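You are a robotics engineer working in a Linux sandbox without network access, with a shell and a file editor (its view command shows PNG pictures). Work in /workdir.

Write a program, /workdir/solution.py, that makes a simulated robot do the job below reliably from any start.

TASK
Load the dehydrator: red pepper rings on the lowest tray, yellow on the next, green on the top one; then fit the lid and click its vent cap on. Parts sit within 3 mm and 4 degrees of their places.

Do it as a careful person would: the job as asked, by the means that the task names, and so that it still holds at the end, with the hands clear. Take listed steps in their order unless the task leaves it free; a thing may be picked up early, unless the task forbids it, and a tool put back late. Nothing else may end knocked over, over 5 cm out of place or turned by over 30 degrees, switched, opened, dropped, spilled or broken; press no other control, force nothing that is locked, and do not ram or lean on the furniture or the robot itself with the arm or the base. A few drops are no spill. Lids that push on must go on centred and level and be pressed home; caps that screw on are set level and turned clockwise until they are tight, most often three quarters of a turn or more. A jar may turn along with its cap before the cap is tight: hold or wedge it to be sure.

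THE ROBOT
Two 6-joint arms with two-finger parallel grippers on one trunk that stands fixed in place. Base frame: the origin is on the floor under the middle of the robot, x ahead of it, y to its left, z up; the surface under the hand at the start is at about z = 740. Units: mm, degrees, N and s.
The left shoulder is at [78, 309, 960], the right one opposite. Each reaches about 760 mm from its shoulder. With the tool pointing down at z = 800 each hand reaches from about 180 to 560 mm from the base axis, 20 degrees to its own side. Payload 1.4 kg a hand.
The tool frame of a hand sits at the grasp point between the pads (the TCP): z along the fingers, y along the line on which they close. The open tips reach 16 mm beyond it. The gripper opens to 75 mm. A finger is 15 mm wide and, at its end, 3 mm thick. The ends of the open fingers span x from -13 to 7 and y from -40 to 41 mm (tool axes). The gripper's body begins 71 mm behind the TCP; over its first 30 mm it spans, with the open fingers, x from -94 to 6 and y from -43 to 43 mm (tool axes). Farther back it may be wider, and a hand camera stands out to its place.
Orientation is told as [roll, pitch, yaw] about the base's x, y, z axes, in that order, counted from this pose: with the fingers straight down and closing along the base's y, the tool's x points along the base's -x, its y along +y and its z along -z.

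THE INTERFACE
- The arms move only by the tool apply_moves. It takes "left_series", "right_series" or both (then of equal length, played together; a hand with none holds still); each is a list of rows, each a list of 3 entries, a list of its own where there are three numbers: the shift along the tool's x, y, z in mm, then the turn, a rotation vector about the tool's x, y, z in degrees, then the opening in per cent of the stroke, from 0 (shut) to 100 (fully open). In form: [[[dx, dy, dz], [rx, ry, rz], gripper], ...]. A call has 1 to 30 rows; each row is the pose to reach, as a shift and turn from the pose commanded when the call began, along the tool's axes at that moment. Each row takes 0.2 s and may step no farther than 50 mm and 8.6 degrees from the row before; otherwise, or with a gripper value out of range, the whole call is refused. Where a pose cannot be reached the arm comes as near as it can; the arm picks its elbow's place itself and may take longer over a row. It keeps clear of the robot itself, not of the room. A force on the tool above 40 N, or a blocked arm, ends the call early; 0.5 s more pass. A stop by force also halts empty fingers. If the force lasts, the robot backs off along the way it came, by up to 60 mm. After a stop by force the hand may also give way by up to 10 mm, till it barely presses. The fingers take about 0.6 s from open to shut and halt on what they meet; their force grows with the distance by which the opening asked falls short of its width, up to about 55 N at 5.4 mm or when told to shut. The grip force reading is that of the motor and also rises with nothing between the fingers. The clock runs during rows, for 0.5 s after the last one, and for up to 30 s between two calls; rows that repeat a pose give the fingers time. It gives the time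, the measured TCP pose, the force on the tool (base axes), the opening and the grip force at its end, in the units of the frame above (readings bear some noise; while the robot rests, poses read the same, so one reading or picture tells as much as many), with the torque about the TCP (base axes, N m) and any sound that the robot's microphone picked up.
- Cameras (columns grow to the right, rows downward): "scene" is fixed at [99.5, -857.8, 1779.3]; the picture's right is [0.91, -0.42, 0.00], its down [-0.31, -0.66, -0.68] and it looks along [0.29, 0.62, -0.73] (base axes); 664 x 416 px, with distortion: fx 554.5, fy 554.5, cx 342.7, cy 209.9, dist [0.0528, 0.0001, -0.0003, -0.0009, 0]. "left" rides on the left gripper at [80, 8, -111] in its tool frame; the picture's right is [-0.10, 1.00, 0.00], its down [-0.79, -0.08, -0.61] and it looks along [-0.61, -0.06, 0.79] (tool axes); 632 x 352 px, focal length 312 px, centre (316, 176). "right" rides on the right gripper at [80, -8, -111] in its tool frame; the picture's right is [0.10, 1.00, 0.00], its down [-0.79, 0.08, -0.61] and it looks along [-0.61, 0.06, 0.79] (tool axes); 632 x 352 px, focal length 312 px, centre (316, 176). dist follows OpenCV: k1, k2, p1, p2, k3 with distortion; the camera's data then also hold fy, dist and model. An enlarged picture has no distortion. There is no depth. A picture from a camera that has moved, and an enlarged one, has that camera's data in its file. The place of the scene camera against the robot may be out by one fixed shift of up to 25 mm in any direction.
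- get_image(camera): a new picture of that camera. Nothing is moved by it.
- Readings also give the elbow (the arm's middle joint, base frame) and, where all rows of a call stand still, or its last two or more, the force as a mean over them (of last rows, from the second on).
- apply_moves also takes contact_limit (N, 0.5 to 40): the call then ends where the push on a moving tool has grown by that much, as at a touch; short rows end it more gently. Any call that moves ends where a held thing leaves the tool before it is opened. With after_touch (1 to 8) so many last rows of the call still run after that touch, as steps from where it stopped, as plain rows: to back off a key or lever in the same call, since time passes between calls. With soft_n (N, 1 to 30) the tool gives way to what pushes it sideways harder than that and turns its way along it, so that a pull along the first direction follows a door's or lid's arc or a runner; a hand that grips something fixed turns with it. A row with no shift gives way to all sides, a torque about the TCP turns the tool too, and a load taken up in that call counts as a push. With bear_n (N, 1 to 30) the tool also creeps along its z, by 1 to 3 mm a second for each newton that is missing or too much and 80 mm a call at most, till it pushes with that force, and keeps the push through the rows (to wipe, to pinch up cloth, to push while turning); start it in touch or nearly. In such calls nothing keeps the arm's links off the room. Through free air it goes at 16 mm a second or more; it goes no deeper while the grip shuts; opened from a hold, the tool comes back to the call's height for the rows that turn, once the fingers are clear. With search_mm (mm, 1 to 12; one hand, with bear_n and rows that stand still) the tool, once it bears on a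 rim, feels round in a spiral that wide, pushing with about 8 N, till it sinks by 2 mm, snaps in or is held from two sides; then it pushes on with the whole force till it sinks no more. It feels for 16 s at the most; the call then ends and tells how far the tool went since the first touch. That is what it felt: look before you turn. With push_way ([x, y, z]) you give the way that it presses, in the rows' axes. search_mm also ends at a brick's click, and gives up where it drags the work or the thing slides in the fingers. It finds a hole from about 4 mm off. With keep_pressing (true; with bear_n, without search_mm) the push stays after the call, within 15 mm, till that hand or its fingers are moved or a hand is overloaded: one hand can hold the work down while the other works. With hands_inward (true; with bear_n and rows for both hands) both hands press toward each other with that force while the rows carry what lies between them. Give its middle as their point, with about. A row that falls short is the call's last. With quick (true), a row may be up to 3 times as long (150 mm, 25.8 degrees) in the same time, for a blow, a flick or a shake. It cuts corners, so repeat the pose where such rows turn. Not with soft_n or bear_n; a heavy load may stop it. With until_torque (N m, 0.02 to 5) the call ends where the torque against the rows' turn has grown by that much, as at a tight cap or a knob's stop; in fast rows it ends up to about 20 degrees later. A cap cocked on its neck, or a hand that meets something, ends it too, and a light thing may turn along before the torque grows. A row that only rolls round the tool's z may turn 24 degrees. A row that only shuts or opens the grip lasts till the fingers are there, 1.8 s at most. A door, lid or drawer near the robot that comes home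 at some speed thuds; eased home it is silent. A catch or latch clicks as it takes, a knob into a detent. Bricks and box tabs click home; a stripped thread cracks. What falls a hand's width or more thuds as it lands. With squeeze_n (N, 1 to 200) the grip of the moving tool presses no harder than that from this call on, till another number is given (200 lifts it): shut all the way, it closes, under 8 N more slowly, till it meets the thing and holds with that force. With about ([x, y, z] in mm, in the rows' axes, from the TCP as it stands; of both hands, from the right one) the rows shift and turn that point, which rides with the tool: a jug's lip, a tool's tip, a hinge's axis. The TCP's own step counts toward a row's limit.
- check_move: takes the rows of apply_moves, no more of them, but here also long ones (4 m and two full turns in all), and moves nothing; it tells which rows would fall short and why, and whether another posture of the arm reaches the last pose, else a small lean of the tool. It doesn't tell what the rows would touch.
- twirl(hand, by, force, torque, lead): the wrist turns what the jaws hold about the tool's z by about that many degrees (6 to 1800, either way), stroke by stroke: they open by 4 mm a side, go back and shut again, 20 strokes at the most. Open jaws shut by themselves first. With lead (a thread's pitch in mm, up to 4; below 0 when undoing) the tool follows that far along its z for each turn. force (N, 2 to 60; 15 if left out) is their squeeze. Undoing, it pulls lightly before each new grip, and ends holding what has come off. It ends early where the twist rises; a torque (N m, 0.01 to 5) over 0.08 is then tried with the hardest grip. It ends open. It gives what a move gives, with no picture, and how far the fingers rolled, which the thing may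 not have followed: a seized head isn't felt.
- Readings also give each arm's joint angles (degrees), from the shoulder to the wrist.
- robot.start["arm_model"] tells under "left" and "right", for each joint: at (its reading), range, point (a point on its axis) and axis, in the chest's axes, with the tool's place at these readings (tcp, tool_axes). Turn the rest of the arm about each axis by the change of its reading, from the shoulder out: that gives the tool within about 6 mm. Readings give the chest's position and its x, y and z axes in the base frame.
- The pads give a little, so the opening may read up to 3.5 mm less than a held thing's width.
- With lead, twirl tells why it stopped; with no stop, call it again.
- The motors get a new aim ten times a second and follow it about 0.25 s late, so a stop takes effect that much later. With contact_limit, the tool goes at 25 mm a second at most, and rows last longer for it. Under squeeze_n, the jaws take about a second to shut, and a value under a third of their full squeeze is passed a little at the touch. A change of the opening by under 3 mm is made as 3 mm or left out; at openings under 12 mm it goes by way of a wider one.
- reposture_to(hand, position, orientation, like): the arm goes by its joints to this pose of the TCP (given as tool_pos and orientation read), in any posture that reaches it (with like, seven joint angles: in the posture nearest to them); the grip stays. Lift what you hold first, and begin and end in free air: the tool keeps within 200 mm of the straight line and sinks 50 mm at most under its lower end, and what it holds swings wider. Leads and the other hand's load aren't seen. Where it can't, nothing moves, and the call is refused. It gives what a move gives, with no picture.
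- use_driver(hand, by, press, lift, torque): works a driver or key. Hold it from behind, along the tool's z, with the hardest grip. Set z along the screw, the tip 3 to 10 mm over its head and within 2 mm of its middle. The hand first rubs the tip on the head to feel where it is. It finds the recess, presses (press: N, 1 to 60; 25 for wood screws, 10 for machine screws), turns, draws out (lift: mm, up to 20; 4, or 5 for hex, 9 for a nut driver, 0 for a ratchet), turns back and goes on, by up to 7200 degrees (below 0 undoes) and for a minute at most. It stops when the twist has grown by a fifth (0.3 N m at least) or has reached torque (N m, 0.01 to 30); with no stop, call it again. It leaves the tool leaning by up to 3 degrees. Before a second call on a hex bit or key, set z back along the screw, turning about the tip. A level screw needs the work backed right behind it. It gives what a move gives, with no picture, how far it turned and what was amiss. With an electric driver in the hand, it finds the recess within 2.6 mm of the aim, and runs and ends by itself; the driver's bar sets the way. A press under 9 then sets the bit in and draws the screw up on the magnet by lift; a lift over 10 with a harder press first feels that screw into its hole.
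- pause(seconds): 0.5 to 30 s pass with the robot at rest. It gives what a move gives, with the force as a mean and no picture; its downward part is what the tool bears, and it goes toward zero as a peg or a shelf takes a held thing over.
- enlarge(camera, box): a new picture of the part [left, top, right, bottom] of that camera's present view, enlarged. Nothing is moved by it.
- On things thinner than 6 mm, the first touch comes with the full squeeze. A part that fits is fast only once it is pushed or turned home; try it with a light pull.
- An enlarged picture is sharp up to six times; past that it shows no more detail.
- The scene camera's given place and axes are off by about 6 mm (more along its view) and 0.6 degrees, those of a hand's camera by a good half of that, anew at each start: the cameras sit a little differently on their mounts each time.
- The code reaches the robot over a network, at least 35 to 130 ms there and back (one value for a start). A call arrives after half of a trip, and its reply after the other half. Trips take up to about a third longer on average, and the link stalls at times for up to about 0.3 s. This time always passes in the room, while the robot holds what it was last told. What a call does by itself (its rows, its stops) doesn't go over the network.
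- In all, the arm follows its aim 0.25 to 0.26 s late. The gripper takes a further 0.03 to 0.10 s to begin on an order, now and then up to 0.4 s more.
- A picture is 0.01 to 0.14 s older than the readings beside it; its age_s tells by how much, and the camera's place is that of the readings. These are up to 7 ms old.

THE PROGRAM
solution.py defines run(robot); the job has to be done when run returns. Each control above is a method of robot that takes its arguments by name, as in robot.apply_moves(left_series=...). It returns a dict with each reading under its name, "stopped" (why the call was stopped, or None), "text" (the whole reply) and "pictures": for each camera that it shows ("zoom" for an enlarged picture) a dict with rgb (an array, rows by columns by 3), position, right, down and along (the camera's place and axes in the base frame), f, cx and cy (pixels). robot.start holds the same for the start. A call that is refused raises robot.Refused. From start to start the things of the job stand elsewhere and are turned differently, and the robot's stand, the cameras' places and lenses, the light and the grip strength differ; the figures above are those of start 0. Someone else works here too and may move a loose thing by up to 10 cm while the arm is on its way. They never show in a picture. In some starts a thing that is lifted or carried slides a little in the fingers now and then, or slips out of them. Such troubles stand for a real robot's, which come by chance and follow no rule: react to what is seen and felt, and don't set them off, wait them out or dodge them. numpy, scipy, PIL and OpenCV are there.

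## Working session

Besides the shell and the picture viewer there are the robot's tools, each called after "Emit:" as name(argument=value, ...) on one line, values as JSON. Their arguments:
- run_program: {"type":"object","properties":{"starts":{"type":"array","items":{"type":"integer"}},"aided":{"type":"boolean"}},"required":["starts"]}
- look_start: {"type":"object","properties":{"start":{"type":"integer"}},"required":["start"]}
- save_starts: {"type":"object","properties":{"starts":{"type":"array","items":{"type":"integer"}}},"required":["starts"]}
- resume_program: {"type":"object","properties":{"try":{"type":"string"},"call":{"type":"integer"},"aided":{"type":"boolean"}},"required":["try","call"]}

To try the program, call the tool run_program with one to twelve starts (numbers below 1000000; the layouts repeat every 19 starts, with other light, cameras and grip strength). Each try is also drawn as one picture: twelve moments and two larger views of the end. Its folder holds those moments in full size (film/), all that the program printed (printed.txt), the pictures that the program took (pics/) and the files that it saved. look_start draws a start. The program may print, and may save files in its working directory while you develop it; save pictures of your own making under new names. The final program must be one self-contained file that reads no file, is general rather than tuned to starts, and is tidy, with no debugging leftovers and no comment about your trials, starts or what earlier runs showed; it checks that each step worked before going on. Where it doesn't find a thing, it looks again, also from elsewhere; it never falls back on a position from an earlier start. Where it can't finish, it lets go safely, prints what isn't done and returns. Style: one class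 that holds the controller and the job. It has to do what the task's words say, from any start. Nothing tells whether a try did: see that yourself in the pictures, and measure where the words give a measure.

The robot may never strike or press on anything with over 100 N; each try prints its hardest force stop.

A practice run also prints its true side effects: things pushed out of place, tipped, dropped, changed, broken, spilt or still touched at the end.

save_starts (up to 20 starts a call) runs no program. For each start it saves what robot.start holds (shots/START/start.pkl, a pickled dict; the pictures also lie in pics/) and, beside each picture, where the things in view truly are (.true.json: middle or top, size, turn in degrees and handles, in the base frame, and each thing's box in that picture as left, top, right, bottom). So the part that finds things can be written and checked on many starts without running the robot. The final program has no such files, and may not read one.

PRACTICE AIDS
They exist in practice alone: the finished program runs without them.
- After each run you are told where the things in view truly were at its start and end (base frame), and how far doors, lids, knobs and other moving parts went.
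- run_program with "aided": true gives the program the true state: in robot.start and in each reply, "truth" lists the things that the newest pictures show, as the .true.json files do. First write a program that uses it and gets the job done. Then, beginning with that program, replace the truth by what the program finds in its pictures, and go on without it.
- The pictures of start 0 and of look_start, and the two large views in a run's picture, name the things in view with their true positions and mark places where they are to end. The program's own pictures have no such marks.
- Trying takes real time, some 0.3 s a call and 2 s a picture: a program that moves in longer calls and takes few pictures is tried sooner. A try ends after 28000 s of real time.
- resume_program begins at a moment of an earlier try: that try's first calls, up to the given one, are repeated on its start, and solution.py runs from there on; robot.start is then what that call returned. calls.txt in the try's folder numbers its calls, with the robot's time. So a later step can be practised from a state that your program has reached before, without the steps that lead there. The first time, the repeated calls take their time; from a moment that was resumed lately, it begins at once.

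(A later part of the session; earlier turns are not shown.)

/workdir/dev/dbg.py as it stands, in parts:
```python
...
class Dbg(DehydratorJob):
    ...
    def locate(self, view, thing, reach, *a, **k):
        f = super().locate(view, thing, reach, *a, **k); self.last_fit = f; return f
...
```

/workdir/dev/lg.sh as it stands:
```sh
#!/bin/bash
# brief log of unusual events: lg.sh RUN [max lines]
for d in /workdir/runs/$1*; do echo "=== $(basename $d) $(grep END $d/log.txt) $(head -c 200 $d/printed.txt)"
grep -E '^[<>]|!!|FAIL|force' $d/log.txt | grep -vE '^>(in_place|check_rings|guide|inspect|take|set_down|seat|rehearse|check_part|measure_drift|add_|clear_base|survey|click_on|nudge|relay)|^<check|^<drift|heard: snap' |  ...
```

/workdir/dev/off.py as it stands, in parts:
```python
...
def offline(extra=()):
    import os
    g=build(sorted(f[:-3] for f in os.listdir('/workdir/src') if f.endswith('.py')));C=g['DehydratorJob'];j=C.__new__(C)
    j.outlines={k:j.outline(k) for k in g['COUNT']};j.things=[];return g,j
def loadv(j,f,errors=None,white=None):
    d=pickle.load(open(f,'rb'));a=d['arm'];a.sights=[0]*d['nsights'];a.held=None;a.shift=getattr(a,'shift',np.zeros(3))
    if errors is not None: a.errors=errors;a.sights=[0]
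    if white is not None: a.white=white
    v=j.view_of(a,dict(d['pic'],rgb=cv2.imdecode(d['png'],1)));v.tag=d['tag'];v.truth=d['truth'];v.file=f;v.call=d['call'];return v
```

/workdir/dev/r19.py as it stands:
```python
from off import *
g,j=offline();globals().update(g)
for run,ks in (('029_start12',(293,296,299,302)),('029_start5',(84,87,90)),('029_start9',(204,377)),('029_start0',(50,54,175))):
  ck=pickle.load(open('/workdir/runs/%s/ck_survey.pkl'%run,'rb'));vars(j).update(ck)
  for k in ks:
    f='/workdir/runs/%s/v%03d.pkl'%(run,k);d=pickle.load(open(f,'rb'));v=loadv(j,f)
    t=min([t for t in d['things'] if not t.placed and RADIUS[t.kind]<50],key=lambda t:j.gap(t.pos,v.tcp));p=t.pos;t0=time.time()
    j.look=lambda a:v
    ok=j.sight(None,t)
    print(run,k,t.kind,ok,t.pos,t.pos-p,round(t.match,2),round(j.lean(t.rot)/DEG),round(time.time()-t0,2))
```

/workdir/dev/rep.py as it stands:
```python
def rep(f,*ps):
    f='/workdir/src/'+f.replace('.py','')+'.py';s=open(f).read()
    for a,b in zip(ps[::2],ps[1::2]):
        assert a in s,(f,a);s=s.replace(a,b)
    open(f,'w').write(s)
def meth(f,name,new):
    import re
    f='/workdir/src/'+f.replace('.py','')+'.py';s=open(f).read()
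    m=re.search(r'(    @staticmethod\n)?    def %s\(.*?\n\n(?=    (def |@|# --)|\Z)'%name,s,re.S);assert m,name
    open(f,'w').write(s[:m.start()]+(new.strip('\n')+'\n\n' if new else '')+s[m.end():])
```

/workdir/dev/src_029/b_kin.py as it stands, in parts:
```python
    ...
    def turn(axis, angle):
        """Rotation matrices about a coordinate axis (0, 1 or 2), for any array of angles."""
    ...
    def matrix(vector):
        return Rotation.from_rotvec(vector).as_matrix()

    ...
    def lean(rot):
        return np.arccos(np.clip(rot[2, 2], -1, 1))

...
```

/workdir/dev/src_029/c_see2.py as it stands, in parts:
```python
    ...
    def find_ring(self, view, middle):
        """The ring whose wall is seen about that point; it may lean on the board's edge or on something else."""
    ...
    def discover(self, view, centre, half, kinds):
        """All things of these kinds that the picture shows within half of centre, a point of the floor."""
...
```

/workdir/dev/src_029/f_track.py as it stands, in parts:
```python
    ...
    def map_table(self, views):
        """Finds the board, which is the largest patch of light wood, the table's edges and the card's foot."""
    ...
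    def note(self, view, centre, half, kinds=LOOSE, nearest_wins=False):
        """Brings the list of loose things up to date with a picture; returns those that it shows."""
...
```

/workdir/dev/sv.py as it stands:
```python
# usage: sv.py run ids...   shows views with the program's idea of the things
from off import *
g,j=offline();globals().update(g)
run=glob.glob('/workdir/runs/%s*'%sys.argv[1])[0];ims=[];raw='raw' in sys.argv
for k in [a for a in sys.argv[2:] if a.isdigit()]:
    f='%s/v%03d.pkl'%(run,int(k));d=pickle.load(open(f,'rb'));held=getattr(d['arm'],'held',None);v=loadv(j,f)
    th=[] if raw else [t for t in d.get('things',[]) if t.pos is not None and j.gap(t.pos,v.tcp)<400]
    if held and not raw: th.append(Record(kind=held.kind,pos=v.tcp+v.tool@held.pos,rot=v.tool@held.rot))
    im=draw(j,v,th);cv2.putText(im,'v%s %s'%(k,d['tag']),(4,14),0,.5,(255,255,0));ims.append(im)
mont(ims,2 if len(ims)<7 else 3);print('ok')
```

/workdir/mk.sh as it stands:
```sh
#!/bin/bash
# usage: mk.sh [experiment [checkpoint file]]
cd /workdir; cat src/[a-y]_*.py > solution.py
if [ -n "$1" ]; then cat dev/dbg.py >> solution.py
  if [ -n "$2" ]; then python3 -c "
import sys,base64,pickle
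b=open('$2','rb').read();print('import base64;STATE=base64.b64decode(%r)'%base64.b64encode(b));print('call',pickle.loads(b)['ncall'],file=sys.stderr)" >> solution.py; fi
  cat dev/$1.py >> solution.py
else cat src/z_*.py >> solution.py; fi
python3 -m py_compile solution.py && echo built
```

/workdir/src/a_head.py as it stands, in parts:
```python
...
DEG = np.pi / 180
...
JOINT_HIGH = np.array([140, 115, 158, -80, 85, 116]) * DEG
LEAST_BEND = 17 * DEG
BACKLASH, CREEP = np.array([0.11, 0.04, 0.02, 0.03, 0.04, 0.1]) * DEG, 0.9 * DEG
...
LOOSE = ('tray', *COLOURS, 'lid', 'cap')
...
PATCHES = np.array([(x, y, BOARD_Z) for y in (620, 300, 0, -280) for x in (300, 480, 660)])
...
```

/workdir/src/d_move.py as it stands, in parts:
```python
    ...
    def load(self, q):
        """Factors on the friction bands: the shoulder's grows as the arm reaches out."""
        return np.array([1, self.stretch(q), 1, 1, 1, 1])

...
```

View /workdir/dev/m1.png

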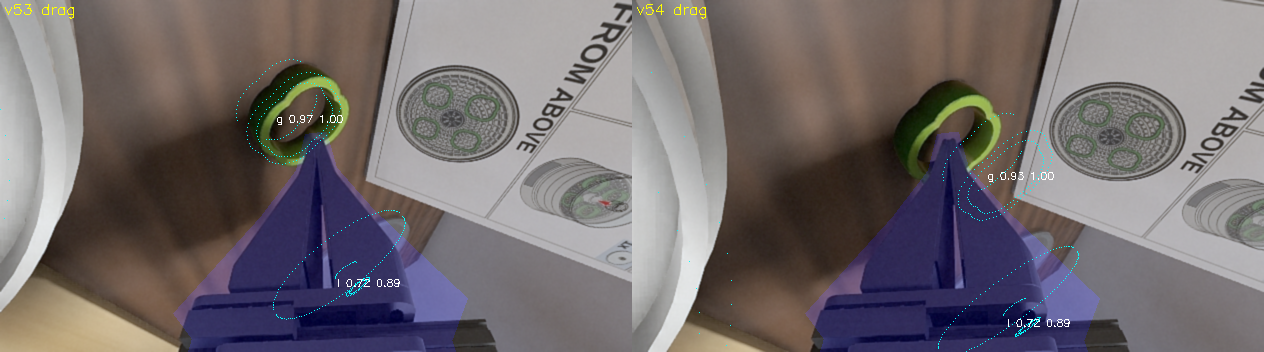

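```bash
cd /workdir/dev; sed -i 's/^LEAST_BEND = 17/LEAST_BEND = 20/' ../src/a_head.py; python3 sv.py 029_start5 83 84 89 90
```

```text
ok
```

View /workdir/dev/m1.png

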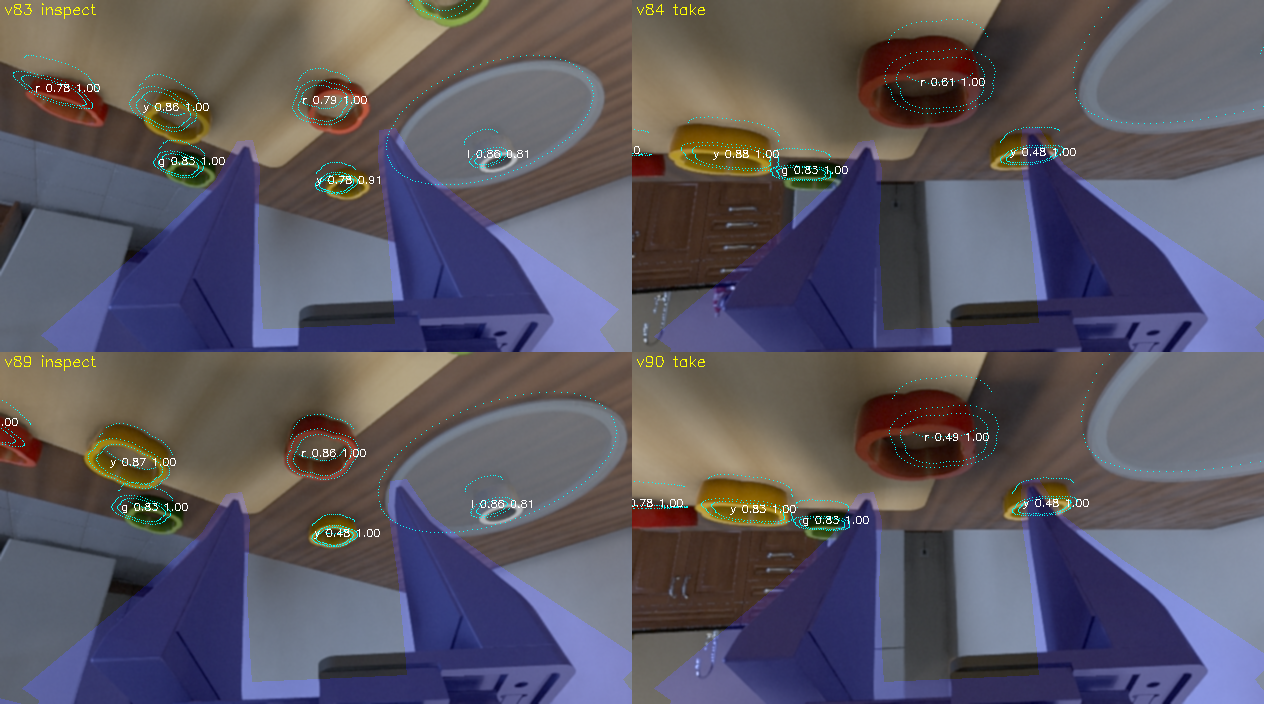

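```bash
cd /workdir/dev; python3 - <<'E'
from rep import *
meth('c_see2','find_ring','''    def find_ring(self, view, middle):
        """The ring whose wall is seen about that point; it may lie higher or lower than thought, or lean on something."""
        found, turns, ray = [], np.arange(-45, 45, 10) * DEG, (view.pos - middle) / (view.pos - middle)[2]
        spread = (8, 8 * DEG) if np.linalg.norm(middle - view.pos) < 300 else (2, 2 * DEG)
        guesses = [(np.eye(3), reach, higher) for reach, higher in ((7, 0), (18, 0), (12, 7), (12, 14), (12, -8))]
        guesses += [(rot, 8, 3) for rot in self.matrix(self.turn(2, np.arange(6) * 60 * DEG)[:, 0] * 17 * DEG)]
        for rot, reach, higher in guesses:
            found.append(self.locate(view, Record(kind='red', pos=middle + higher * ray + 8 * rot[:, 2], rot=rot), reach, spread, turns))
            if found[-1].match > 0.75:
                break
        return max(found, key=lambda ring: ring.match - 0.2 * self.lean(ring.rot))
''')
E
python3 r19.py; cat > r20.py <<'E'
from off import *
g,j=offline();globals().update(g)
for run,ks in (('029_start12',(292,295)),('029_start5',(83,86,89))):
  ck=pickle.load(open('/workdir/runs/%s/ck_survey.pkl'%run,'rb'));vars(j).update(ck)
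  for k in ks:
    f='/workdir/runs/%s/v%03d.pkl'%(run,k);d=pickle.load(open(f,'rb'));v=loadv(j,f);t0=time.time()
    c=np.array([498,100,745.]) if '12' in run else np.array([480,-152,745.])
    for t in j.discover(v,c,140,LOOSE): print(run,k,t.kind,t.pos,round(t.match,2),round(j.lean(t.rot)/DEG),round(time.time()-t0,2))
E
python3 r20.py
```

```text
029_start12 293 green True [496.07  94.44 764.93] [-7.39 -3.81  7.06] 0.83 16 2.1
029_start12 296 green True [496.12  94.63 764.17] [-6.67 -2.02  6.17] 0.81 16 1.93
029_start12 299 green True [496.42  94.49 764.69] [-6.49 -2.34  6.65] 0.83 16 1.84
029_start12 302 green True [496.52  94.54 765.12] [-6.6  -2.53  6.65] 0.84 16 1.83
029_start5 84 red True [ 481.8  -152.18  771.52] [-10.7    4.98  12.92] 0.81 0 0.9
029_start5 87 red True [ 482.17 -152.38  770.9 ] [-5.46 -2.41  3.71] 0.83 1 0.95
029_start5 90 red True [ 481.39 -151.65  771.23] [-13.38   5.99  12.25] 0.81 1 2.66
029_start9 204 yellow True [ 437.02 -165.26  771.27] [-3.83 -3.62  3.69] 0.9 1 0.85
029_start9 377 cap False [284.85 128.28 757.93] [0. 0. 0.] 0.98 1 0.1
029_start0 50 green True [683.16  55.62 759.31] [ 6.98 -5.69  1.67] 0.93 1 0.18
029_start0 54 green False [680.18  57.39 757.24] [0. 0. 0.] 0.93 1 1.9
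029_start0 175 yellow True [686.78 252.44 752.26] [-3.11 -4.49 -3.15] 0.9 0 0.17
029_start12 292 green [502.78  98.64 759.39] 0.98 15 2.03
029_start12 295 green [502.11  97.09 759.57] 0.96 15 2.09
029_start5 83 yellow [ 377.09 -246.1   768.59] 0.86 2 4.43
029_start5 83 red [ 488.52 -151.85  765.78] 0.85 3 4.43
029_start5 83 yellow [ 585.47 -246.78  768.81] 0.59 1 4.43
029_start5 86 yellow [ 376.71 -244.02  768.91] 0.88 2 1.77
029_start5 86 red [ 488.03 -150.62  766.15] 0.85 2 1.77
029_start5 86 yellow [ 585.68 -246.51  768.75] 0.56 0 1.77
029_start5 89 red [ 485.51 -150.6   768.91] 0.88 2 2.91
029_start5 89 yellow [ 375.09 -243.67  770.79] 0.82 1 2.91
029_start5 89 yellow [ 590.06 -254.25  763.03] 0.55 1 2.91
```

```bash
cd /workdir; ./mk.sh full
```

```text
built
```

Emit:
run_program(starts=[14,15,16,17,18,1,2,7,8,3,5,12], aided=true)

```text
start 14: the program ran to its end; ended at 1413 s after 762 calls; force stops 0; side effects: none; picture: runs/034_start14/film.png
truly, at the start (base frame, mm): dehydrator base middle [419.0, 291.0, 771.0], turned -90.0 degrees; drying tray middle [293.0, 513.0, 757.0], turned 0.0 degrees; red pepper ring middle [336.0, 0.0, 758.0], turned -179.0 degrees; red pepper ring middle [237.0, 24.0, 758.0], turned 21.0 degrees; red pepper ring middle [538.0, 120.0, 748.0], turned 123.0 degrees; red pepper ring middle [240.0, 111.0, 758.0], turned 51.0 degrees; drying tray middle [308.0, 746.0, 757.0], turned 7.0 degrees; yellow pepper ring middle [316.0, -137.0, 758.0], turned -116.0 degrees; yellow pepper ring middle [456.0, -256.0, 748.0], turned -95.0 degrees; yellow pepper ring middle [233.0, -59.0, 758.0], turned 33.0 degrees; yellow pepper ring middle [400.0, -93.0, 758.0], turned 20.0 degrees; drying tray middle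 [547.0, 633.0, 757.0], turned 179.0 degrees; green pepper ring middle [408.0, 17.0, 758.0], turned 10.0 degrees; green pepper ring middle [230.0, -210.0, 754.0], turned 90.0 degrees; green pepper ring middle [442.0, 119.0, 758.0], turned -53.0 degrees; green pepper ring middle [586.0, -238.0, 748.0], turned -159.0 degrees
truly, at the end (base frame, mm): dehydrator base middle [419.0, 291.0, 771.0], turned -90.0 degrees; drying tray middle [419.0, 292.0, 812.0], turned -40.0 degrees; red pepper ring middle [380.0, 331.0, 807.0], turned 179.0 degrees; red pepper ring middle [382.0, 253.0, 807.0], turned 91.0 degrees; red pepper ring middle [459.0, 252.0, 807.0], turned 90.0 degrees; red pepper ring middle [458.0, 330.0, 807.0], turned -1.0 degrees; drying tray middle [419.0, 292.0, 839.0], turned -49.0 degrees; yellow pepper ring middle [459.0, 253.0, 834.0], turned -90.0 degrees; yellow pepper ring middle [381.0, 252.0, 834.0], turned 0.0 degrees; yellow pepper ring middle [381.0, 329.0, 834.0], turned 1.0 degrees; yellow pepper ring middle [458.0, 330.0, 834.0], turned 91.0 degrees; drying tray middle [420.0, 292.0, 866.0], turned 150.0 degrees; green pepper ring middle [381.0, 331.0, 861.0], turned 0.0 degrees; green pepper ring middle [458.0, 254.0, 861.0], turned 91.0 degrees; green pepper ring middle [381.0, 253.0, 861.0], turned -1.0 degrees; green pepper ring middle [459.0, 332.0, 861.0], turned 0.0 degrees

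start 15: the program ran to its end; ended at 1537 s after 879 calls; force stops 0; side effects: none; picture: runs/034_start15/film.png
truly, at the start (base frame, mm): dehydrator base middle [414.0, 324.0, 771.0], turned -90.0 degrees; drying tray middle [285.0, 568.0, 757.0], turned -9.0 degrees; red pepper ring middle [367.0, -232.0, 748.0], turned 178.0 degrees; red pepper ring middle [332.0, 45.0, 758.0], turned 115.0 degrees; red pepper ring middle [445.0, -55.0, 758.0], turned -173.0 degrees; red pepper ring middle [239.0, 122.0, 758.0], turned 53.0 degrees; drying tray middle [317.0, 805.0, 757.0], turned -180.0 degrees; yellow pepper ring middle [410.0, 170.0, 758.0], turned -9.0 degrees; yellow pepper ring middle [390.0, -143.0, 758.0], turned -173.0 degrees; yellow pepper ring middle [326.0, -48.0, 758.0], turned -74.0 degrees; yellow pepper ring middle [521.0, -201.0, 748.0], turned -81.0 degrees; drying tray middle [579.0, 671.0, 757.0], turned 9.0 degrees; green pepper ring middle [435.0, 32.0, 758.0], turned 42.0 degrees; green pepper ring middle [256.0, -240.0, 748.0], turned -90.0 degrees; green pepper ring middle [294.0, -129.0, 758.0], turned 85.0 degrees; dehydrator lid middle [627.0, -26.0, 759.0], turned -10.0 degrees
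truly, at the end (base frame, mm): dehydrator base middle [414.0, 324.0, 771.0], turned -90.0 degrees; drying tray middle [413.0, 324.0, 812.0], turned -59.0 degrees; red pepper ring middle [452.0, 286.0, 807.0], turned -89.0 degrees; red pepper ring middle [374.0, 286.0, 807.0], turned 179.0 degrees; red pepper ring middle [453.0, 363.0, 807.0], turned -90.0 degrees; red pepper ring middle [375.0, 363.0, 807.0], turned 90.0 degrees; drying tray middle [413.0, 324.0, 839.0], turned 121.0 degrees; yellow pepper ring middle [374.0, 363.0, 834.0], turned 0.0 degrees; yellow pepper ring middle [451.0, 363.0, 834.0], turned -91.0 degrees; yellow pepper ring middle [374.0, 285.0, 834.0], turned 2.0 degrees; yellow pepper ring middle [452.0, 284.0, 834.0], turned -90.0 degrees; drying tray middle [414.0, 324.0, 866.0], turned -30.0 degrees; green pepper ring middle [375.0, 286.0, 861.0], turned 90.0 degrees; green pepper ring middle [452.0, 285.0, 861.0], turned -1.0 degrees; green pepper ring middle [376.0, 362.0, 861.0], turned 89.0 degrees; green pepper ring middle [453.0, 363.0, 861.0], turned 180.0 degrees

start 16: the program ran to its end; ended at 1446 s after 776 calls; force stops 0; side effects: none; picture: runs/034_start16/film.png
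truly, at the start (base frame, mm): dehydrator base middle [480.0, 260.0, 771.0], turned -89.0 degrees; drying tray middle [321.0, 511.0, 757.0], turned -4.0 degrees; red pepper ring middle [375.0, -100.0, 758.0], turned 10.0 degrees; red pepper ring middle [289.0, -14.0, 758.0], turned 23.0 degrees; red pepper ring middle [461.0, -99.0, 758.0], turned 73.0 degrees; red pepper ring middle [289.0, 72.0, 758.0], turned 53.0 degrees; drying tray middle [363.0, 739.0, 757.0], turned 2.0 degrees; yellow pepper ring middle [593.0, 82.0, 748.0], turned 94.0 degrees; yellow pepper ring middle [375.0, -185.0, 758.0], turned 26.0 degrees; yellow pepper ring middle [292.0, -284.0, 748.0], turned -179.0 degrees; yellow pepper ring middle [451.0, -291.0, 748.0], turned -89.0 degrees; drying tray middle [563.0, 556.0, 757.0], turned -4.0 degrees; green pepper ring middle [275.0, 224.0, 748.0], turned -12.0 degrees; green pepper ring middle [288.0, -185.0, 758.0], turned 33.0 degrees; green pepper ring middle [503.0, 96.0, 758.0], turned 167.0 degrees; green pepper ring middle [378.0, -12.0, 758.0], turned 65.0 degrees
truly, at the end (base frame, mm): dehydrator base middle [480.0, 260.0, 771.0], turned -89.0 degrees; drying tray middle [481.0, 259.0, 812.0], turned -49.0 degrees; red pepper ring middle [520.0, 221.0, 807.0], turned 1.0 degrees; red pepper ring middle [442.0, 220.0, 807.0], turned 92.0 degrees; red pepper ring middle [519.0, 299.0, 807.0], turned 91.0 degrees; red pepper ring middle [441.0, 298.0, 807.0], turned 92.0 degrees; drying tray middle [480.0, 259.0, 839.0], turned -59.0 degrees; yellow pepper ring middle [519.0, 221.0, 834.0], turned 89.0 degrees; yellow pepper ring middle [518.0, 298.0, 834.0], turned 91.0 degrees; yellow pepper ring middle [442.0, 296.0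, 834.0], turned -90.0 degrees; yellow pepper ring middle [443.0, 220.0, 834.0], turned 3.0 degrees; drying tray middle [479.0, 258.0, 866.0], turned -39.0 degrees; green pepper ring middle [441.0, 220.0, 861.0], turned 91.0 degrees; green pepper ring middle [517.0, 298.0, 861.0], turned 91.0 degrees; green pepper ring middle [519.0, 220.0, 861.0], turned -90.0 degrees; green pepper ring middle [440.0, 295.0, 861.0], turned 89.0 degrees

start 17: the program ran to its end; ended at 1618 s after 823 calls; force stops 0; side effects: none; picture: runs/034_start17/film.png
truly, at the start (base frame, mm): dehydrator base middle [413.0, 218.0, 771.0], turned -90.0 degrees; drying tray middle [288.0, 448.0, 757.0], turned -3.0 degrees; red pepper ring middle [337.0, -114.0, 758.0], turned -101.0 degrees; red pepper ring middle [409.0, 59.0, 758.0], turned -10.0 degrees; red pepper ring middle [462.0, -323.0, 748.0], turned 1.0 degrees; red pepper ring middle [430.0, -153.0, 758.0], turned -143.0 degrees; drying tray middle [266.0, 704.0, 757.0], turned 67.0 degrees; yellow pepper ring middle [578.0, 86.0, 748.0], turned 165.0 degrees; yellow pepper ring middle [325.0, -235.0, 758.0], turned 26.0 degrees; yellow pepper ring middle [238.0, -148.0, 758.0], turned 36.0 degrees; yellow pepper ring middle [324.0, -329.0, 748.0], turned 163.0 degrees; drying tray middle [536.0, 573.0, 757.0], turned -4.0 degrees; green pepper ring middle [411.0, -64.0, 758.0], turned 12.0 degrees; green pepper ring middle [238.0, -235.0, 758.0], turned 33.0 degrees; green pepper ring middle [498.0, 61.0, 748.0], turned -69.0 degrees; green pepper ring middle [319.0, -21.0, 758.0], turned 179.0 degrees
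truly, at the end (base frame, mm): dehydrator base middle [413.0, 218.0, 771.0], turned -90.0 degrees; drying tray middle [413.0, 219.0, 812.0], turned -39.0 degrees; red pepper ring middle [372.0, 257.0, 807.0], turned -90.0 degrees; red pepper ring middle [375.0, 181.0, 807.0], turned 92.0 degrees; red pepper ring middle [453.0, 181.0, 807.0], turned -179.0 degrees; red pepper ring middle [450.0, 258.0, 807.0], turned -89.0 degrees; drying tray middle [413.0, 219.0, 839.0], turned 2.0 degrees; yellow pepper ring middle [453.0, 182.0, 834.0], turned 92.0 degrees; yellow pepper ring middle [450.0, 258.0, 834.0], turned 91.0 degrees; yellow pepper ring middle [372.0, 257.0, 834.0], turned 1.0 degrees; yellow pepper ring middle [376.0, 179.0, 834.0], turned -88.0 degrees; drying tray middle [413.0, 218.0, 866.0], turned -38.0 degrees; green pepper ring middle [452.0, 179.0, 861.0], turned 0.0 degrees; green pepper ring middle [449.0, 257.0, 861.0], turned -179.0 degrees; green pepper ring middle [375.0, 179.0, 861.0], turned 91.0 degrees; green pepper ring middle [373.0, 255.0, 861.0], turned -177.0 degrees

start 18: the program ran to its end; ended at 1434 s after 790 calls; force stops 0; side effects: none; picture: runs/034_start18/film.png
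truly, at the start (base frame, mm): dehydrator base middle [440.0, 274.0, 771.0], turned -91.0 degrees; drying tray middle [334.0, 538.0, 757.0], turned 1.0 degrees; red pepper ring middle [375.0, -76.0, 758.0], turned 12.0 degrees; red pepper ring middle [285.0, 6.0, 758.0], turned 25.0 degrees; red pepper ring middle [500.0, -35.0, 758.0], turned 142.0 degrees; red pepper ring middle [281.0, 92.0, 758.0], turned 56.0 degrees; drying tray middle [453.0, 787.0, 757.0], turned -80.0 degrees; yellow pepper ring middle [368.0, 95.0, 758.0], turned 84.0 degrees; yellow pepper ring middle [511.0, -217.0, 754.0], turned 26.0 degrees; yellow pepper ring middle [287.0, -78.0, 758.0], turned 38.0 degrees; yellow pepper ring middle [429.0, -261.0, 748.0], turned 3.0 degrees; drying tray middle [571.0, 517.0, 757.0], turned 11.0 degrees; green pepper ring middle [585.0, 105.0, 748.0], turned -179.0 degrees; green pepper ring middle [315.0, -266.0, 748.0], turned -4.0 degrees; green pepper ring middle [509.0, 50.0, 757.0], turned -137.0 degrees; green pepper ring middle [373.0, 11.0, 758.0], turned 67.0 degrees
truly, at the end (base frame, mm): dehydrator base middle [440.0, 274.0, 771.0], turned -91.0 degrees; drying tray middle [440.0, 274.0, 812.0], turned -41.0 degrees; red pepper ring middle [403.0, 314.0, 807.0], turned 90.0 degrees; red pepper ring middle [400.0, 236.0, 807.0], turned 89.0 degrees; red pepper ring middle [480.0, 312.0, 807.0], turned 177.0 degrees; red pepper ring middle [478.0, 235.0, 807.0], turned 90.0 degrees; drying tray middle [439.0, 273.0, 866.0], turned -131.0 degrees; yellow pepper ring middle [478.0, 234.0, 834.0], turned 89.0 degrees; yellow pepper ring middle [480.0, 312.0, 834.0], turned -91.0 degrees; yellow pepper ring middle [402.0, 313.0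, 834.0], turned 87.0 degrees; yellow pepper ring middle [400.0, 236.0, 834.0], turned 89.0 degrees; drying tray middle [440.0, 274.0, 839.0], turned -11.0 degrees; green pepper ring middle [479.0, 312.0, 861.0], turned 179.0 degrees; green pepper ring middle [400.0, 235.0, 861.0], turned 88.0 degrees; green pepper ring middle [478.0, 234.0, 861.0], turned 179.0 degrees; green pepper ring middle [402.0, 312.0, 861.0], turned 87.0 degrees

start 1: the program ran to its end; ended at 1409 s after 789 calls; force stops 0; side effects: none; picture: runs/034_start1/film.png
truly, at the start (base frame, mm): dehydrator base middle [413.0, 318.0, 771.0], turned -90.0 degrees; drying tray middle [283.0, 585.0, 757.0], turned 3.0 degrees; red pepper ring middle [329.0, -63.0, 758.0], turned 12.0 degrees; red pepper ring middle [520.0, -46.0, 748.0], turned 88.0 degrees; red pepper ring middle [514.0, -160.0, 748.0], turned -173.0 degrees; red pepper ring middle [236.0, 106.0, 758.0], turned 55.0 degrees; drying tray middle [323.0, 835.0, 757.0], turned -81.0 degrees; yellow pepper ring middle [349.0, 149.0, 758.0], turned -151.0 degrees; yellow pepper ring middle [331.0, -148.0, 758.0], turned 28.0 degrees; yellow pepper ring middle [241.0, -65.0, 758.0], turned 37.0 degrees; yellow pepper ring middle [419.0, -193.0, 758.0], turned 128.0 degrees; drying tray middle [526.0, 580.0, 757.0], turned 14.0 degrees; green pepper ring middle [456.0, 54.0, 758.0], turned -10.0 degrees; green pepper ring middle [274.0, -234.0, 748.0], turned -56.0 degrees; green pepper ring middle [583.0, 377.0, 748.0], turned -30.0 degrees; green pepper ring middle [328.0, 24.0, 758.0], turned 67.0 degrees
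truly, at the end (base frame, mm): dehydrator base middle [413.0, 318.0, 771.0], turned -90.0 degrees; drying tray middle [413.0, 318.0, 812.0], turned -50.0 degrees; red pepper ring middle [375.0, 279.0, 807.0], turned 90.0 degrees; red pepper ring middle [452.0, 279.0, 807.0], turned 90.0 degrees; red pepper ring middle [452.0, 356.0, 807.0], turned 180.0 degrees; red pepper ring middle [375.0, 356.0, 807.0], turned 89.0 degrees; drying tray middle [412.0, 318.0, 866.0], turned -140.0 degrees; yellow pepper ring middle [376.0, 280.0, 834.0], turned -88.0 degrees; yellow pepper ring middle [452.0, 358.0, 834.0], turned 91.0 degrees; yellow pepper ring middle [375.0, 357.0, 834.0], turned 88.0 degrees; yellow pepper ring middle [453.0, 279.0, 834.0], turned 180.0 degrees; drying tray middle [414.0, 319.0, 839.0], turned -20.0 degrees; green pepper ring middle [373.0, 278.0, 861.0], turned 0.0 degrees; green pepper ring middle [450.0, 279.0, 861.0], turned -1.0 degrees; green pepper ring middle [451.0, 356.0, 861.0], turned -1.0 degrees; green pepper ring middle [375.0, 356.0, 861.0], turned 88.0 degrees

start 2: the program did not end by itself; ended at 126 s after 65 calls; force stops 0; side effects: none; picture: runs/034_start2/film.png
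truly, at the start (base frame, mm): dehydrator base middle [440.0, 220.0, 771.0], turned -87.0 degrees; drying tray middle [277.0, 454.0, 757.0], turned 3.0 degrees; red pepper ring middle [325.0, -150.0, 758.0], turned 10.0 degrees; red pepper ring middle [239.0, -64.0, 758.0], turned 23.0 degrees; red pepper ring middle [411.0, -149.0, 758.0], turned 73.0 degrees; red pepper ring middle [252.0, 51.0, 758.0], turned -102.0 degrees; drying tray middle [308.0, 696.0, 757.0], turned 7.0 degrees; yellow pepper ring middle [326.0, 21.0, 758.0], turned 82.0 degrees; yellow pepper ring middle [336.0, -332.0, 748.0], turned 41.0 degrees; yellow pepper ring middle [238.0, -148.0, 758.0], turned 36.0 degrees; yellow pepper ring middle [438.0, -276.0, 758.0], turned 114.0 degrees; drying tray middle [528.0, 509.0, 757.0], turned -11.0 degrees; green pepper ring middle [437.0, -49.0, 758.0], turned 106.0 degrees; green pepper ring middle [304.0, -233.0, 758.0], turned 151.0 degrees; green pepper ring middle [471.0, 48.0, 755.0], turned -178.0 degrees; green pepper ring middle [328.0, -62.0, 758.0], turned 65.0 degrees
truly, at the end (base frame, mm): dehydrator base middle [440.0, 220.0, 771.0], turned -87.0 degrees; drying tray middle [277.0, 454.0, 757.0], turned 3.0 degrees; red pepper ring middle [325.0, -150.0, 758.0], turned 10.0 degrees; red pepper ring middle [239.0, -64.0, 758.0], turned 23.0 degrees; red pepper ring middle [411.0, -149.0, 758.0], turned 73.0 degrees; red pepper ring middle [252.0, 51.0, 758.0], turned -102.0 degrees; drying tray middle [308.0, 696.0, 757.0], turned 7.0 degrees; yellow pepper ring middle [326.0, 21.0, 758.0], turned 82.0 degrees; yellow pepper ring middle [336.0, -332.0, 748.0], turned 41.0 degrees; yellow pepper ring middle [238.0, -148.0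, 758.0], turned 36.0 degrees; yellow pepper ring middle [438.0, -276.0, 758.0], turned 114.0 degrees; drying tray middle [528.0, 509.0, 757.0], turned -11.0 degrees; green pepper ring middle [437.0, -49.0, 758.0], turned 106.0 degrees; green pepper ring middle [304.0, -233.0, 758.0], turned 151.0 degrees; green pepper ring middle [471.0, 48.0, 755.0], turned -178.0 degrees; green pepper ring middle [328.0, -62.0, 758.0], turned 65.0 degrees

start 7: the program ran to its end; ended at 1479 s after 789 calls; force stops 0; side effects: none; picture: runs/034_start7/film.png
truly, at the start (base frame, mm): dehydrator base middle [505.0, 263.0, 771.0], turned -89.0 degrees; drying tray middle [289.0, 501.0, 757.0], turned 1.0 degrees; red pepper ring middle [286.0, 164.0, 748.0], turned 140.0 degrees; red pepper ring middle [317.0, 258.0, 748.0], turned -51.0 degrees; red pepper ring middle [411.0, -99.0, 758.0], turned 73.0 degrees; red pepper ring middle [239.0, 72.0, 758.0], turned 53.0 degrees; drying tray middle [305.0, 735.0, 757.0], turned 9.0 degrees; yellow pepper ring middle [326.0, 71.0, 758.0], turned 82.0 degrees; yellow pepper ring middle [252.0, -223.0, 758.0], turned 170.0 degrees; yellow pepper ring middle [238.0, -98.0, 758.0], turned 36.0 degrees; yellow pepper ring middle [443.0, -10.0, 758.0], turned -77.0 degrees; drying tray middle [520.0, 538.0, 757.0], turned 5.0 degrees; green pepper ring middle [580.0, 98.0, 748.0], turned 159.0 degrees; green pepper ring middle [537.0, -260.0, 748.0], turned 138.0 degrees; green pepper ring middle [413.0, 90.0, 758.0], turned 3.0 degrees; green pepper ring middle [328.0, -12.0, 758.0], turned 65.0 degrees
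truly, at the end (base frame, mm): dehydrator base middle [505.0, 263.0, 771.0], turned -89.0 degrees; drying tray middle [505.0, 262.0, 812.0], turned -49.0 degrees; red pepper ring middle [466.0, 300.0, 807.0], turned 179.0 degrees; red pepper ring middle [545.0, 224.0, 807.0], turned -89.0 degrees; red pepper ring middle [543.0, 301.0, 807.0], turned 90.0 degrees; red pepper ring middle [466.0, 224.0, 807.0], turned -179.0 degrees; drying tray middle [505.0, 262.0, 839.0], turned -60.0 degrees; yellow pepper ring middle [466.0, 300.0, 834.0], turned 90.0 degrees; yellow pepper ring middle [545.0, 224.0, 834.0], turned -89.0 degrees; yellow pepper ring middle [544.0, 300.0, 834.0], turned -1.0 degrees; yellow pepper ring middle [467.0, 223.0, 834.0], turned 1.0 degrees; drying tray middle [504.0, 262.0, 866.0], turned -39.0 degrees; green pepper ring middle [542.0, 302.0, 861.0], turned -179.0 degrees; green pepper ring middle [543.0, 224.0, 861.0], turned -90.0 degrees; green pepper ring middle [466.0, 223.0, 861.0], turned 90.0 degrees; green pepper ring middle [464.0, 300.0, 861.0], turned 88.0 degrees

start 8: the program ran to its end; ended at 1776 s after 961 calls; force stops 0; side effects: none; picture: runs/034_start8/film.png
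truly, at the start (base frame, mm): dehydrator base middle [511.0, 286.0, 771.0], turned -91.0 degrees; drying tray middle [393.0, 513.0, 757.0], turned 0.0 degrees; red pepper ring middle [407.0, -89.0, 758.0], turned 11.0 degrees; red pepper ring middle [517.0, -164.0, 758.0], turned -5.0 degrees; red pepper ring middle [531.0, -85.0, 758.0], turned 165.0 degrees; red pepper ring middle [315.0, 80.0, 758.0], turned 55.0 degrees; drying tray middle [419.0, 739.0, 757.0], turned 7.0 degrees; yellow pepper ring middle [419.0, 83.0, 758.0], turned 129.0 degrees; yellow pepper ring middle [451.0, -288.0, 748.0], turned 27.0 degrees; yellow pepper ring middle [320.0, -90.0, 758.0], turned 37.0 degrees; yellow pepper ring middle [422.0, -170.0, 758.0], turned 148.0 degrees; drying tray middle [666.0, 665.0, 757.0], turned -171.0 degrees; green pepper ring middle [516.0, 77.0, 758.0], turned -62.0 degrees; green pepper ring middle [323.0, -177.0, 758.0], turned 35.0 degrees; green pepper ring middle [696.0, 152.0, 748.0], turned 85.0 degrees; green pepper ring middle [435.0, -8.0, 758.0], turned -100.0 degrees
truly, at the end (base frame, mm): dehydrator base middle [511.0, 286.0, 771.0], turned -91.0 degrees; drying tray middle [511.0, 286.0, 812.0], turned -32.0 degrees; red pepper ring middle [473.0, 327.0, 807.0], turned 89.0 degrees; red pepper ring middle [551.0, 324.0, 807.0], turned -2.0 degrees; red pepper ring middle [549.0, 246.0, 807.0], turned 178.0 degrees; red pepper ring middle [471.0, 249.0, 807.0], turned 90.0 degrees; drying tray middle [511.0, 286.0, 839.0], turned -42.0 degrees; yellow pepper ring middle [471.0, 248.0, 834.0], turned 179.0 degrees; yellow pepper ring middle [551.0, 325.0, 834.0], turned -1.0 degrees; yellow pepper ring middle [471.0, 326.0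, 834.0], turned 89.0 degrees; yellow pepper ring middle [549.0, 246.0, 834.0], turned 179.0 degrees; drying tray middle [510.0, 287.0, 866.0], turned 159.0 degrees; green pepper ring middle [472.0, 325.0, 861.0], turned -91.0 degrees; green pepper ring middle [548.0, 247.0, 861.0], turned 89.0 degrees; green pepper ring middle [549.0, 325.0, 861.0], turned 90.0 degrees; green pepper ring middle [471.0, 249.0, 861.0], turned -91.0 degrees

start 3: the program did not end by itself; ended at 125 s after 65 calls; force stops 0; side effects: none; picture: runs/034_start3/film.png
truly, at the start (base frame, mm): dehydrator base middle [463.0, 318.0, 771.0], turned -90.0 degrees; drying tray middle [333.0, 542.0, 757.0], turned 2.0 degrees; red pepper ring middle [375.0, -50.0, 758.0], turned 10.0 degrees; red pepper ring middle [334.0, 32.0, 758.0], turned -80.0 degrees; red pepper ring middle [278.0, -242.0, 748.0], turned -157.0 degrees; red pepper ring middle [341.0, 121.0, 758.0], turned -136.0 degrees; drying tray middle [327.0, 813.0, 757.0], turned 87.0 degrees; yellow pepper ring middle [640.0, 239.0, 748.0], turned -147.0 degrees; yellow pepper ring middle [414.0, -199.0, 755.0], turned -148.0 degrees; yellow pepper ring middle [288.0, -48.0, 758.0], turned 36.0 degrees; yellow pepper ring middle [494.0, -150.0, 758.0], turned -175.0 degrees; drying tray middle [576.0, 608.0, 757.0], turned 12.0 degrees; green pepper ring middle [498.0, 31.0, 758.0], turned -98.0 degrees; green pepper ring middle [666.0, -178.0, 748.0], turned 41.0 degrees; green pepper ring middle [518.0, 154.0, 755.0], turned -107.0 degrees; green pepper ring middle [420.0, 150.0, 758.0], turned 99.0 degrees
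truly, at the end (base frame, mm): dehydrator base middle [463.0, 318.0, 771.0], turned -90.0 degrees; drying tray middle [333.0, 542.0, 757.0], turned 2.0 degrees; red pepper ring middle [375.0, -50.0, 758.0], turned 10.0 degrees; red pepper ring middle [334.0, 32.0, 758.0], turned -80.0 degrees; red pepper ring middle [341.0, 121.0, 758.0], turned -136.0 degrees; drying tray middle [327.0, 813.0, 757.0], turned 87.0 degrees; yellow pepper ring middle [640.0, 239.0, 748.0], turned -147.0 degrees; yellow pepper ring middle [414.0, -199.0, 755.0], turned -148.0 degrees; yellow pepper ring middle [288.0, -48.0, 758.0], turned 36.0 degrees; yellow pepper ring middle [494.0, -150.0, 758.0], turned -175.0 degrees; drying tray middle [576.0, 608.0, 757.0], turned 12.0 degrees; green pepper ring middle [498.0, 31.0, 758.0], turned -98.0 degrees; green pepper ring middle [666.0, -178.0, 748.0], turned 41.0 degrees; green pepper ring middle [518.0, 154.0, 755.0], turned -107.0 degrees; green pepper ring middle [420.0, 150.0, 758.0], turned 99.0 degrees; dehydrator lid middle [643.0, -7.0, 759.0], turned 0.0 degrees

start 5: the program ran to its end; ended at 1493 s after 798 calls; force stops 0; side effects: none; picture: runs/034_start5/film.png
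truly, at the start (base frame, mm): dehydrator base middle [467.0, 219.0, 771.0], turned -93.0 degrees; drying tray middle [334.0, 455.0, 757.0], turned 5.0 degrees; red pepper ring middle [279.0, -282.0, 755.0], turned -66.0 degrees; red pepper ring middle [272.0, -52.0, 758.0], turned 20.0 degrees; red pepper ring middle [470.0, -156.0, 758.0], turned -73.0 degrees; red pepper ring middle [284.0, 46.0, 758.0], turned -119.0 degrees; drying tray middle [358.0, 696.0, 757.0], turned 7.0 degrees; yellow pepper ring middle [408.0, 65.0, 758.0], turned 174.0 degrees; yellow pepper ring middle [575.0, -262.0, 748.0], turned -175.0 degrees; yellow pepper ring middle [267.0, -136.0, 758.0], turned 33.0 degrees; yellow pepper ring middle [360.0, -247.0, 758.0], turned -104.0 degrees; drying tray middle [580.0, 519.0, 757.0], turned 4.0 degrees; green pepper ring middle [638.0, 124.0, 748.0], turned -126.0 degrees; green pepper ring middle [398.0, -340.0, 748.0], turned -98.0 degrees; green pepper ring middle [491.0, 61.0, 756.0], turned 110.0 degrees; green pepper ring middle [462.0, -30.0, 758.0], turned -166.0 degrees
truly, at the end (base frame, mm): dehydrator base middle [467.0, 219.0, 771.0], turned -93.0 degrees; drying tray middle [467.0, 220.0, 812.0], turned -23.0 degrees; red pepper ring middle [504.0, 178.0, 807.0], turned -3.0 degrees; red pepper ring middle [430.0, 260.0, 807.0], turned 89.0 degrees; red pepper ring middle [508.0, 256.0, 807.0], turned -2.0 degrees; red pepper ring middle [427.0, 182.0, 807.0], turned -94.0 degrees; drying tray middle [466.0, 219.0, 839.0], turned -53.0 degrees; yellow pepper ring middle [429.0, 260.0, 834.0], turned 178.0 degrees; yellow pepper ring middle [508.0, 257.0, 834.0], turned -92.0 degrees; yellow pepper ring middle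 [426.0, 182.0, 834.0], turned 87.0 degrees; yellow pepper ring middle [503.0, 180.0, 834.0], turned -92.0 degrees; drying tray middle [466.0, 219.0, 866.0], turned -33.0 degrees; green pepper ring middle [429.0, 259.0, 861.0], turned 177.0 degrees; green pepper ring middle [507.0, 256.0, 861.0], turned 87.0 degrees; green pepper ring middle [426.0, 183.0, 861.0], turned -92.0 degrees; green pepper ring middle [504.0, 179.0, 861.0], turned 178.0 degrees

start 12: the program ran to its end; ended at 1442 s after 811 calls; force stops 0; side effects: none; picture: runs/034_start12/film.png
truly, at the start (base frame, mm): dehydrator base middle [463.0, 268.0, 771.0], turned -90.0 degrees; drying tray middle [329.0, 498.0, 757.0], turned 0.0 degrees; red pepper ring middle [389.0, -110.0, 758.0], turned 149.0 degrees; red pepper ring middle [282.0, -29.0, 758.0], turned 26.0 degrees; red pepper ring middle [489.0, -115.0, 758.0], turned 172.0 degrees; red pepper ring middle [279.0, 57.0, 758.0], turned 56.0 degrees; drying tray middle [352.0, 735.0, 757.0], turned 5.0 degrees; yellow pepper ring middle [377.0, 102.0, 758.0], turned 91.0 degrees; yellow pepper ring middle [376.0, -196.0, 758.0], turned 28.0 degrees; yellow pepper ring middle [285.0, -113.0, 758.0], turned 38.0 degrees; yellow pepper ring middle [490.0, -227.0, 758.0], turned -79.0 degrees; drying tray middle [565.0, 499.0, 757.0], turned 4.0 degrees; green pepper ring middle [633.0, 176.0, 748.0], turned -84.0 degrees; green pepper ring middle [344.0, -268.0, 753.0], turned 151.0 degrees; green pepper ring middle [502.0, 105.0, 755.0], turned 54.0 degrees; green pepper ring middle [371.0, -23.0, 758.0], turned 67.0 degrees
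truly, at the end (base frame, mm): dehydrator base middle [463.0, 268.0, 771.0], turned -90.0 degrees; drying tray middle [463.0, 269.0, 812.0], turned -41.0 degrees; red pepper ring middle [502.0, 229.0, 807.0], turned 90.0 degrees; red pepper ring middle [424.0, 307.0, 807.0], turned 90.0 degrees; red pepper ring middle [500.0, 307.0, 807.0], turned 178.0 degrees; red pepper ring middle [424.0, 230.0, 807.0], turned 89.0 degrees; drying tray middle [462.0, 269.0, 839.0], turned -50.0 degrees; yellow pepper ring middle [502.0, 230.0, 834.0], turned 90.0 degrees; yellow pepper ring middle [500.0, 307.0, 834.0], turned 89.0 degrees; yellow pepper ring middle [424.0, 308.0, 834.0], turned 90.0 degrees; yellow pepper ring middle [424.0, 231.0, 834.0], turned 1.0 degrees; drying tray middle [461.0, 268.0, 866.0], turned -20.0 degrees; green pepper ring middle [501.0, 307.0, 861.0], turned -90.0 degrees; green pepper ring middle [500.0, 229.0, 861.0], turned 89.0 degrees; green pepper ring middle [423.0, 230.0, 861.0], turned -180.0 degrees; green pepper ring middle [424.0, 307.0, 861.0], turned 88.0 degrees
```

```bash
cd /workdir/dev; python3 ev.py 034 v 6; ./lg.sh 034 10; cat ../runs/034_start2/printed.txt ../runs/034_start3/printed.txt; tail -3 ../runs/034_start2/log.txt; tail -3 ../runs/034_start2/calls.txt
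```

```text
/034_start1 tray[3] 1.4/0 red[4] 1.3/1 yellow[4] 2.1/2 green[4] 1.9/2

034_start12 tray[3] 2.0/1 red[4] 1.9/2 yellow[4] 1.9/1 green[4] 1.9/2
   v347 seat ('green', -1, 1) 0.1mm 0d -> 1.9mm 0d z0 tilt0
034_start14 tray[3] 1.4/1 red[4] 2.1/1 yellow[4] 1.4/1 green[4] 2.4/1 lid[1] 1.0/0

034_start15 tray[3] 1.0/1 red[4] 1.4/1 yellow[4] 1.9/2 green[4] 1.3/1
   v231 measure_drift ('yellow', -1, 1) 2.9mm -1d -> 0.9mm -1d z0 tilt0
034_start16 tray[3] 2.2/0 red[4] 1.0/1 yellow[4] 2.7/2 green[4] 3.2/2

034_start17 tray[3] 1.0/2 red[4] 2.2/2 yellow[4] 3.1/2 green[4] 2.9/3
   v273 inspect ('red', -1, 1) 0.9mm 1d -> 2.8mm 1d z0 tilt0
   v273 inspect ('yellow', 1, 1) 0.1mm 0d -> 4.1mm 2d z0 tilt0
   v273 inspect ('yellow', -1, 1) 1.3mm 0d -> 2.8mm 1d z0 tilt0
   v273 inspect ('tray', 2) 1.4mm 0d -> 3.0mm 2d z0 tilt0
   v273 inspect ('green', 1, 1) 1.1mm 1d -> 4.4mm 2d z0 tilt0
   v273 inspect ('green', -1, 1) 1.9mm 0d -> 3.6mm 1d z0 tilt0
034_start18 tray[3] 1.4/0 red[4] 1.3/2 yellow[4] 0.6/2 green[4] 1.6/2

/034_start2 

/034_start3 

/034_start5 tray[3] 1.0/0 red[4] 0.9/2 yellow[4] 2.0/1 green[4] 1.5/1

/034_start7 tray[3] 1.4/1 red[4] 1.6/2 yellow[4] 2.7/2 green[4] 1.9/3

/034_start8 tray[3] 1.4/1 red[4] 1.4/1 yellow[4] 1.8/0 green[4] 1.8/1

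=== 034_start1 END 789 1409.0 112.282276282 
=== 034_start12 END 811 1442.4 141.35907313 
<in_place FAILED
   refit v252 green [502.2  98.3 759.7] yaw -38.0 lean 15.2 d [-6.2 -4.9 -2.1] m 0.36 s 1.00 FAIL | true [502. 105. 763.] 54.0 16
<in_place FAILED
<relay FAILED
=== 034_start14 END 762 1413.0 111.07168033 
=== 034_start15 END 879 1536.5 94.921440713 
   refit v78 red [378.6 369.1 829.6] yaw 1.4 lean 36.3 d [-0.6  0.3  1. ] m 0.37 s 0.69 FAIL | true [376. 363. 826.] 88.0 2
<in_place FAILED
<in_place FAILED
   refit v361 lid [365.2 -10.7 786.9] yaw 0.0 lean 1.4 d [-2.2 -0.1  2.5] m 0.09 s 0.75 FAIL 
   refit v361 lid [365.2 -10.7 786.9] yaw 0.0 lean 1.4 d [-2.5  7.2  2.1] m 0.10 s 0.73 FAIL 
<take FAILED
=== 034_start16 END 776 1445.7 127.505719833 
=== 034_start17 END 823 1617.9 186.646966411 
>drag 596 green [509.5  61.4 748.3] yaw 21.4 lean 1.8 cost 33.3 tilt 10
<relay FAILED
<relay FAILED
<relay FAILED
<in_place FAILED
=== 034_start18 END 790 1433.5 127.494298251 
<relay FAILED
<relay FAILED
=== 034_start2  
=== 034_start3  
=== 034_start5 END 798 1493.0 161.10542961 
   refit v45 tray [338.3 464.3 774.6] yaw 0.0 lean 0.5 d [ 2.9 -2.3 -0.9] m 0.14 s 0.72 FAIL | true [306. 391. 774.] 7.0 0
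   refit v45 tray [338.3 464.3 774.6] yaw 0.0 lean 0.5 d [2.2 4.3 1.5] m 0.12 s 0.72 FAIL | true [306. 391. 774.] 7.0 0
<take FAILED
   refit v72 red [437.7 269.1 819.6] yaw 88.3 lean 0.9 d [-1.2 -0.2 -0. ] m 0.35 s 1.00 FAIL | true [430. 260. 815.] 89.0 0
   refit v266 green [507.3  69.4 758.7] yaw 20.0 lean 17.9 d [-2.  -1.7  1.6] m 0.35 s 1.00 FAIL | true [491.  61. 764.] 110.0 19
=== 034_start7 END 789 1479.3 133.78196734 
>drag 557 green [ 543.  -260.6  752. ] yaw -40.6 lean 0.1 cost 8.8 tilt 5
<in_place FAILED
=== 034_start8 END 961 1776.1 175.045111191 
>drag 78 green [696.4 150.4 753.9] yaw -4.9 lean 1.4 cost 15.4 tilt 30
<in_place FAILED
   refit v183 yellow [480.3 326.  878.3] yaw 88.7 lean 29.8 d [ 0.  -0.4  0.3] m 0.34 s 0.80 FAIL | true [473. 326. 879.] 89.0 1
<in_place FAILED
   refit v254 yellow [545.8 246.6 844.3] yaw -1.4 lean 0.0 d [ 3.8 -0.5  0. ] m 0.33 s 1.00 FAIL | true [548. 246. 842.] 178.0 0
<in_place FAILED
   refit v307 green [478.6 249.5 911.7] yaw -0.8 lean 24.1 d [ 0.2 -0.2 -0.1] m 0.37 s 0.81 FAIL | true [471. 250. 912.] -92.0 1
   refit v385 lid [504.4 284.7 916.5] yaw 38.9 lean 0.5 d [-4.2 -0.1 -0.1] m 0.43 s 0.59 FAIL 
>survey 40
63 122.2 s get_image
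64 125.5 s apply_moves
65 125.8 s get_image
```

```bash
cd /workdir/dev; ls ../runs/034_start2 | grep -v '^v'; cat ../runs/034_start2/log.txt | tail -3; free -m; nproc; cat /sys/fs/cgroup/memory.max /sys/fs/cgroup/memory.events 2>/dev/null; cat > r21.py <<'E'
from off import *
import resource
g,j=offline();globals().update(g)
run='/workdir/runs/'+sys.argv[1]
fs=sorted(glob.glob(run+'/v*.pkl'));ds=[pickle.load(open(f,'rb')) for f in fs]
sel=[f for f,d in zip(fs,ds) if d['tag']=='survey'][:12];d=ds[-1]
j.things=d['things'][:1];j.stack=d['stack'][:1];j.base=j.stack[0];j.board=None;j.card_foot=j.base.pos[0]+170
def mem(s): print(s,resource.getrusage(0).ru_maxrss//1024,'MB',round(time.process_time(),1),flush=True)
mem('start');views=[loadv(j,f) for f in sel];mem('views %d'%len(views))
j.map_table(views);mem('map')
for v,p in zip(views,PATCHES[::-1]): j.note(v,p,250,nearest_wins=True);mem('note %d'%len(j.things))
E
python3 r21.py 034_start2
```

```text
calls.txt
film
film.png
log.txt
pics
printed.txt
solution.py
>survey 40
               total        used        free      shared  buff/cache   available
Mem:            3984         372        2342          13        1527        3612
Swap:              0           0           0
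2
start 102 MB 0.5
views 12 190 MB 0.7
map 248 MB 0.9
note 2 248 MB 2.1
note 5 248 MB 3.1
note 11 438 MB 5.7
note 11 438 MB 6.8
note 13 461 MB 9.2
note 15 461 MB 13.5
note 15 461 MB 14.2
note 16 461 MB 15.8
note 17 461 MB 17.0
note 17 461 MB 18.0
note 17 461 MB 19.0
note 18 461 MB 19.7
```

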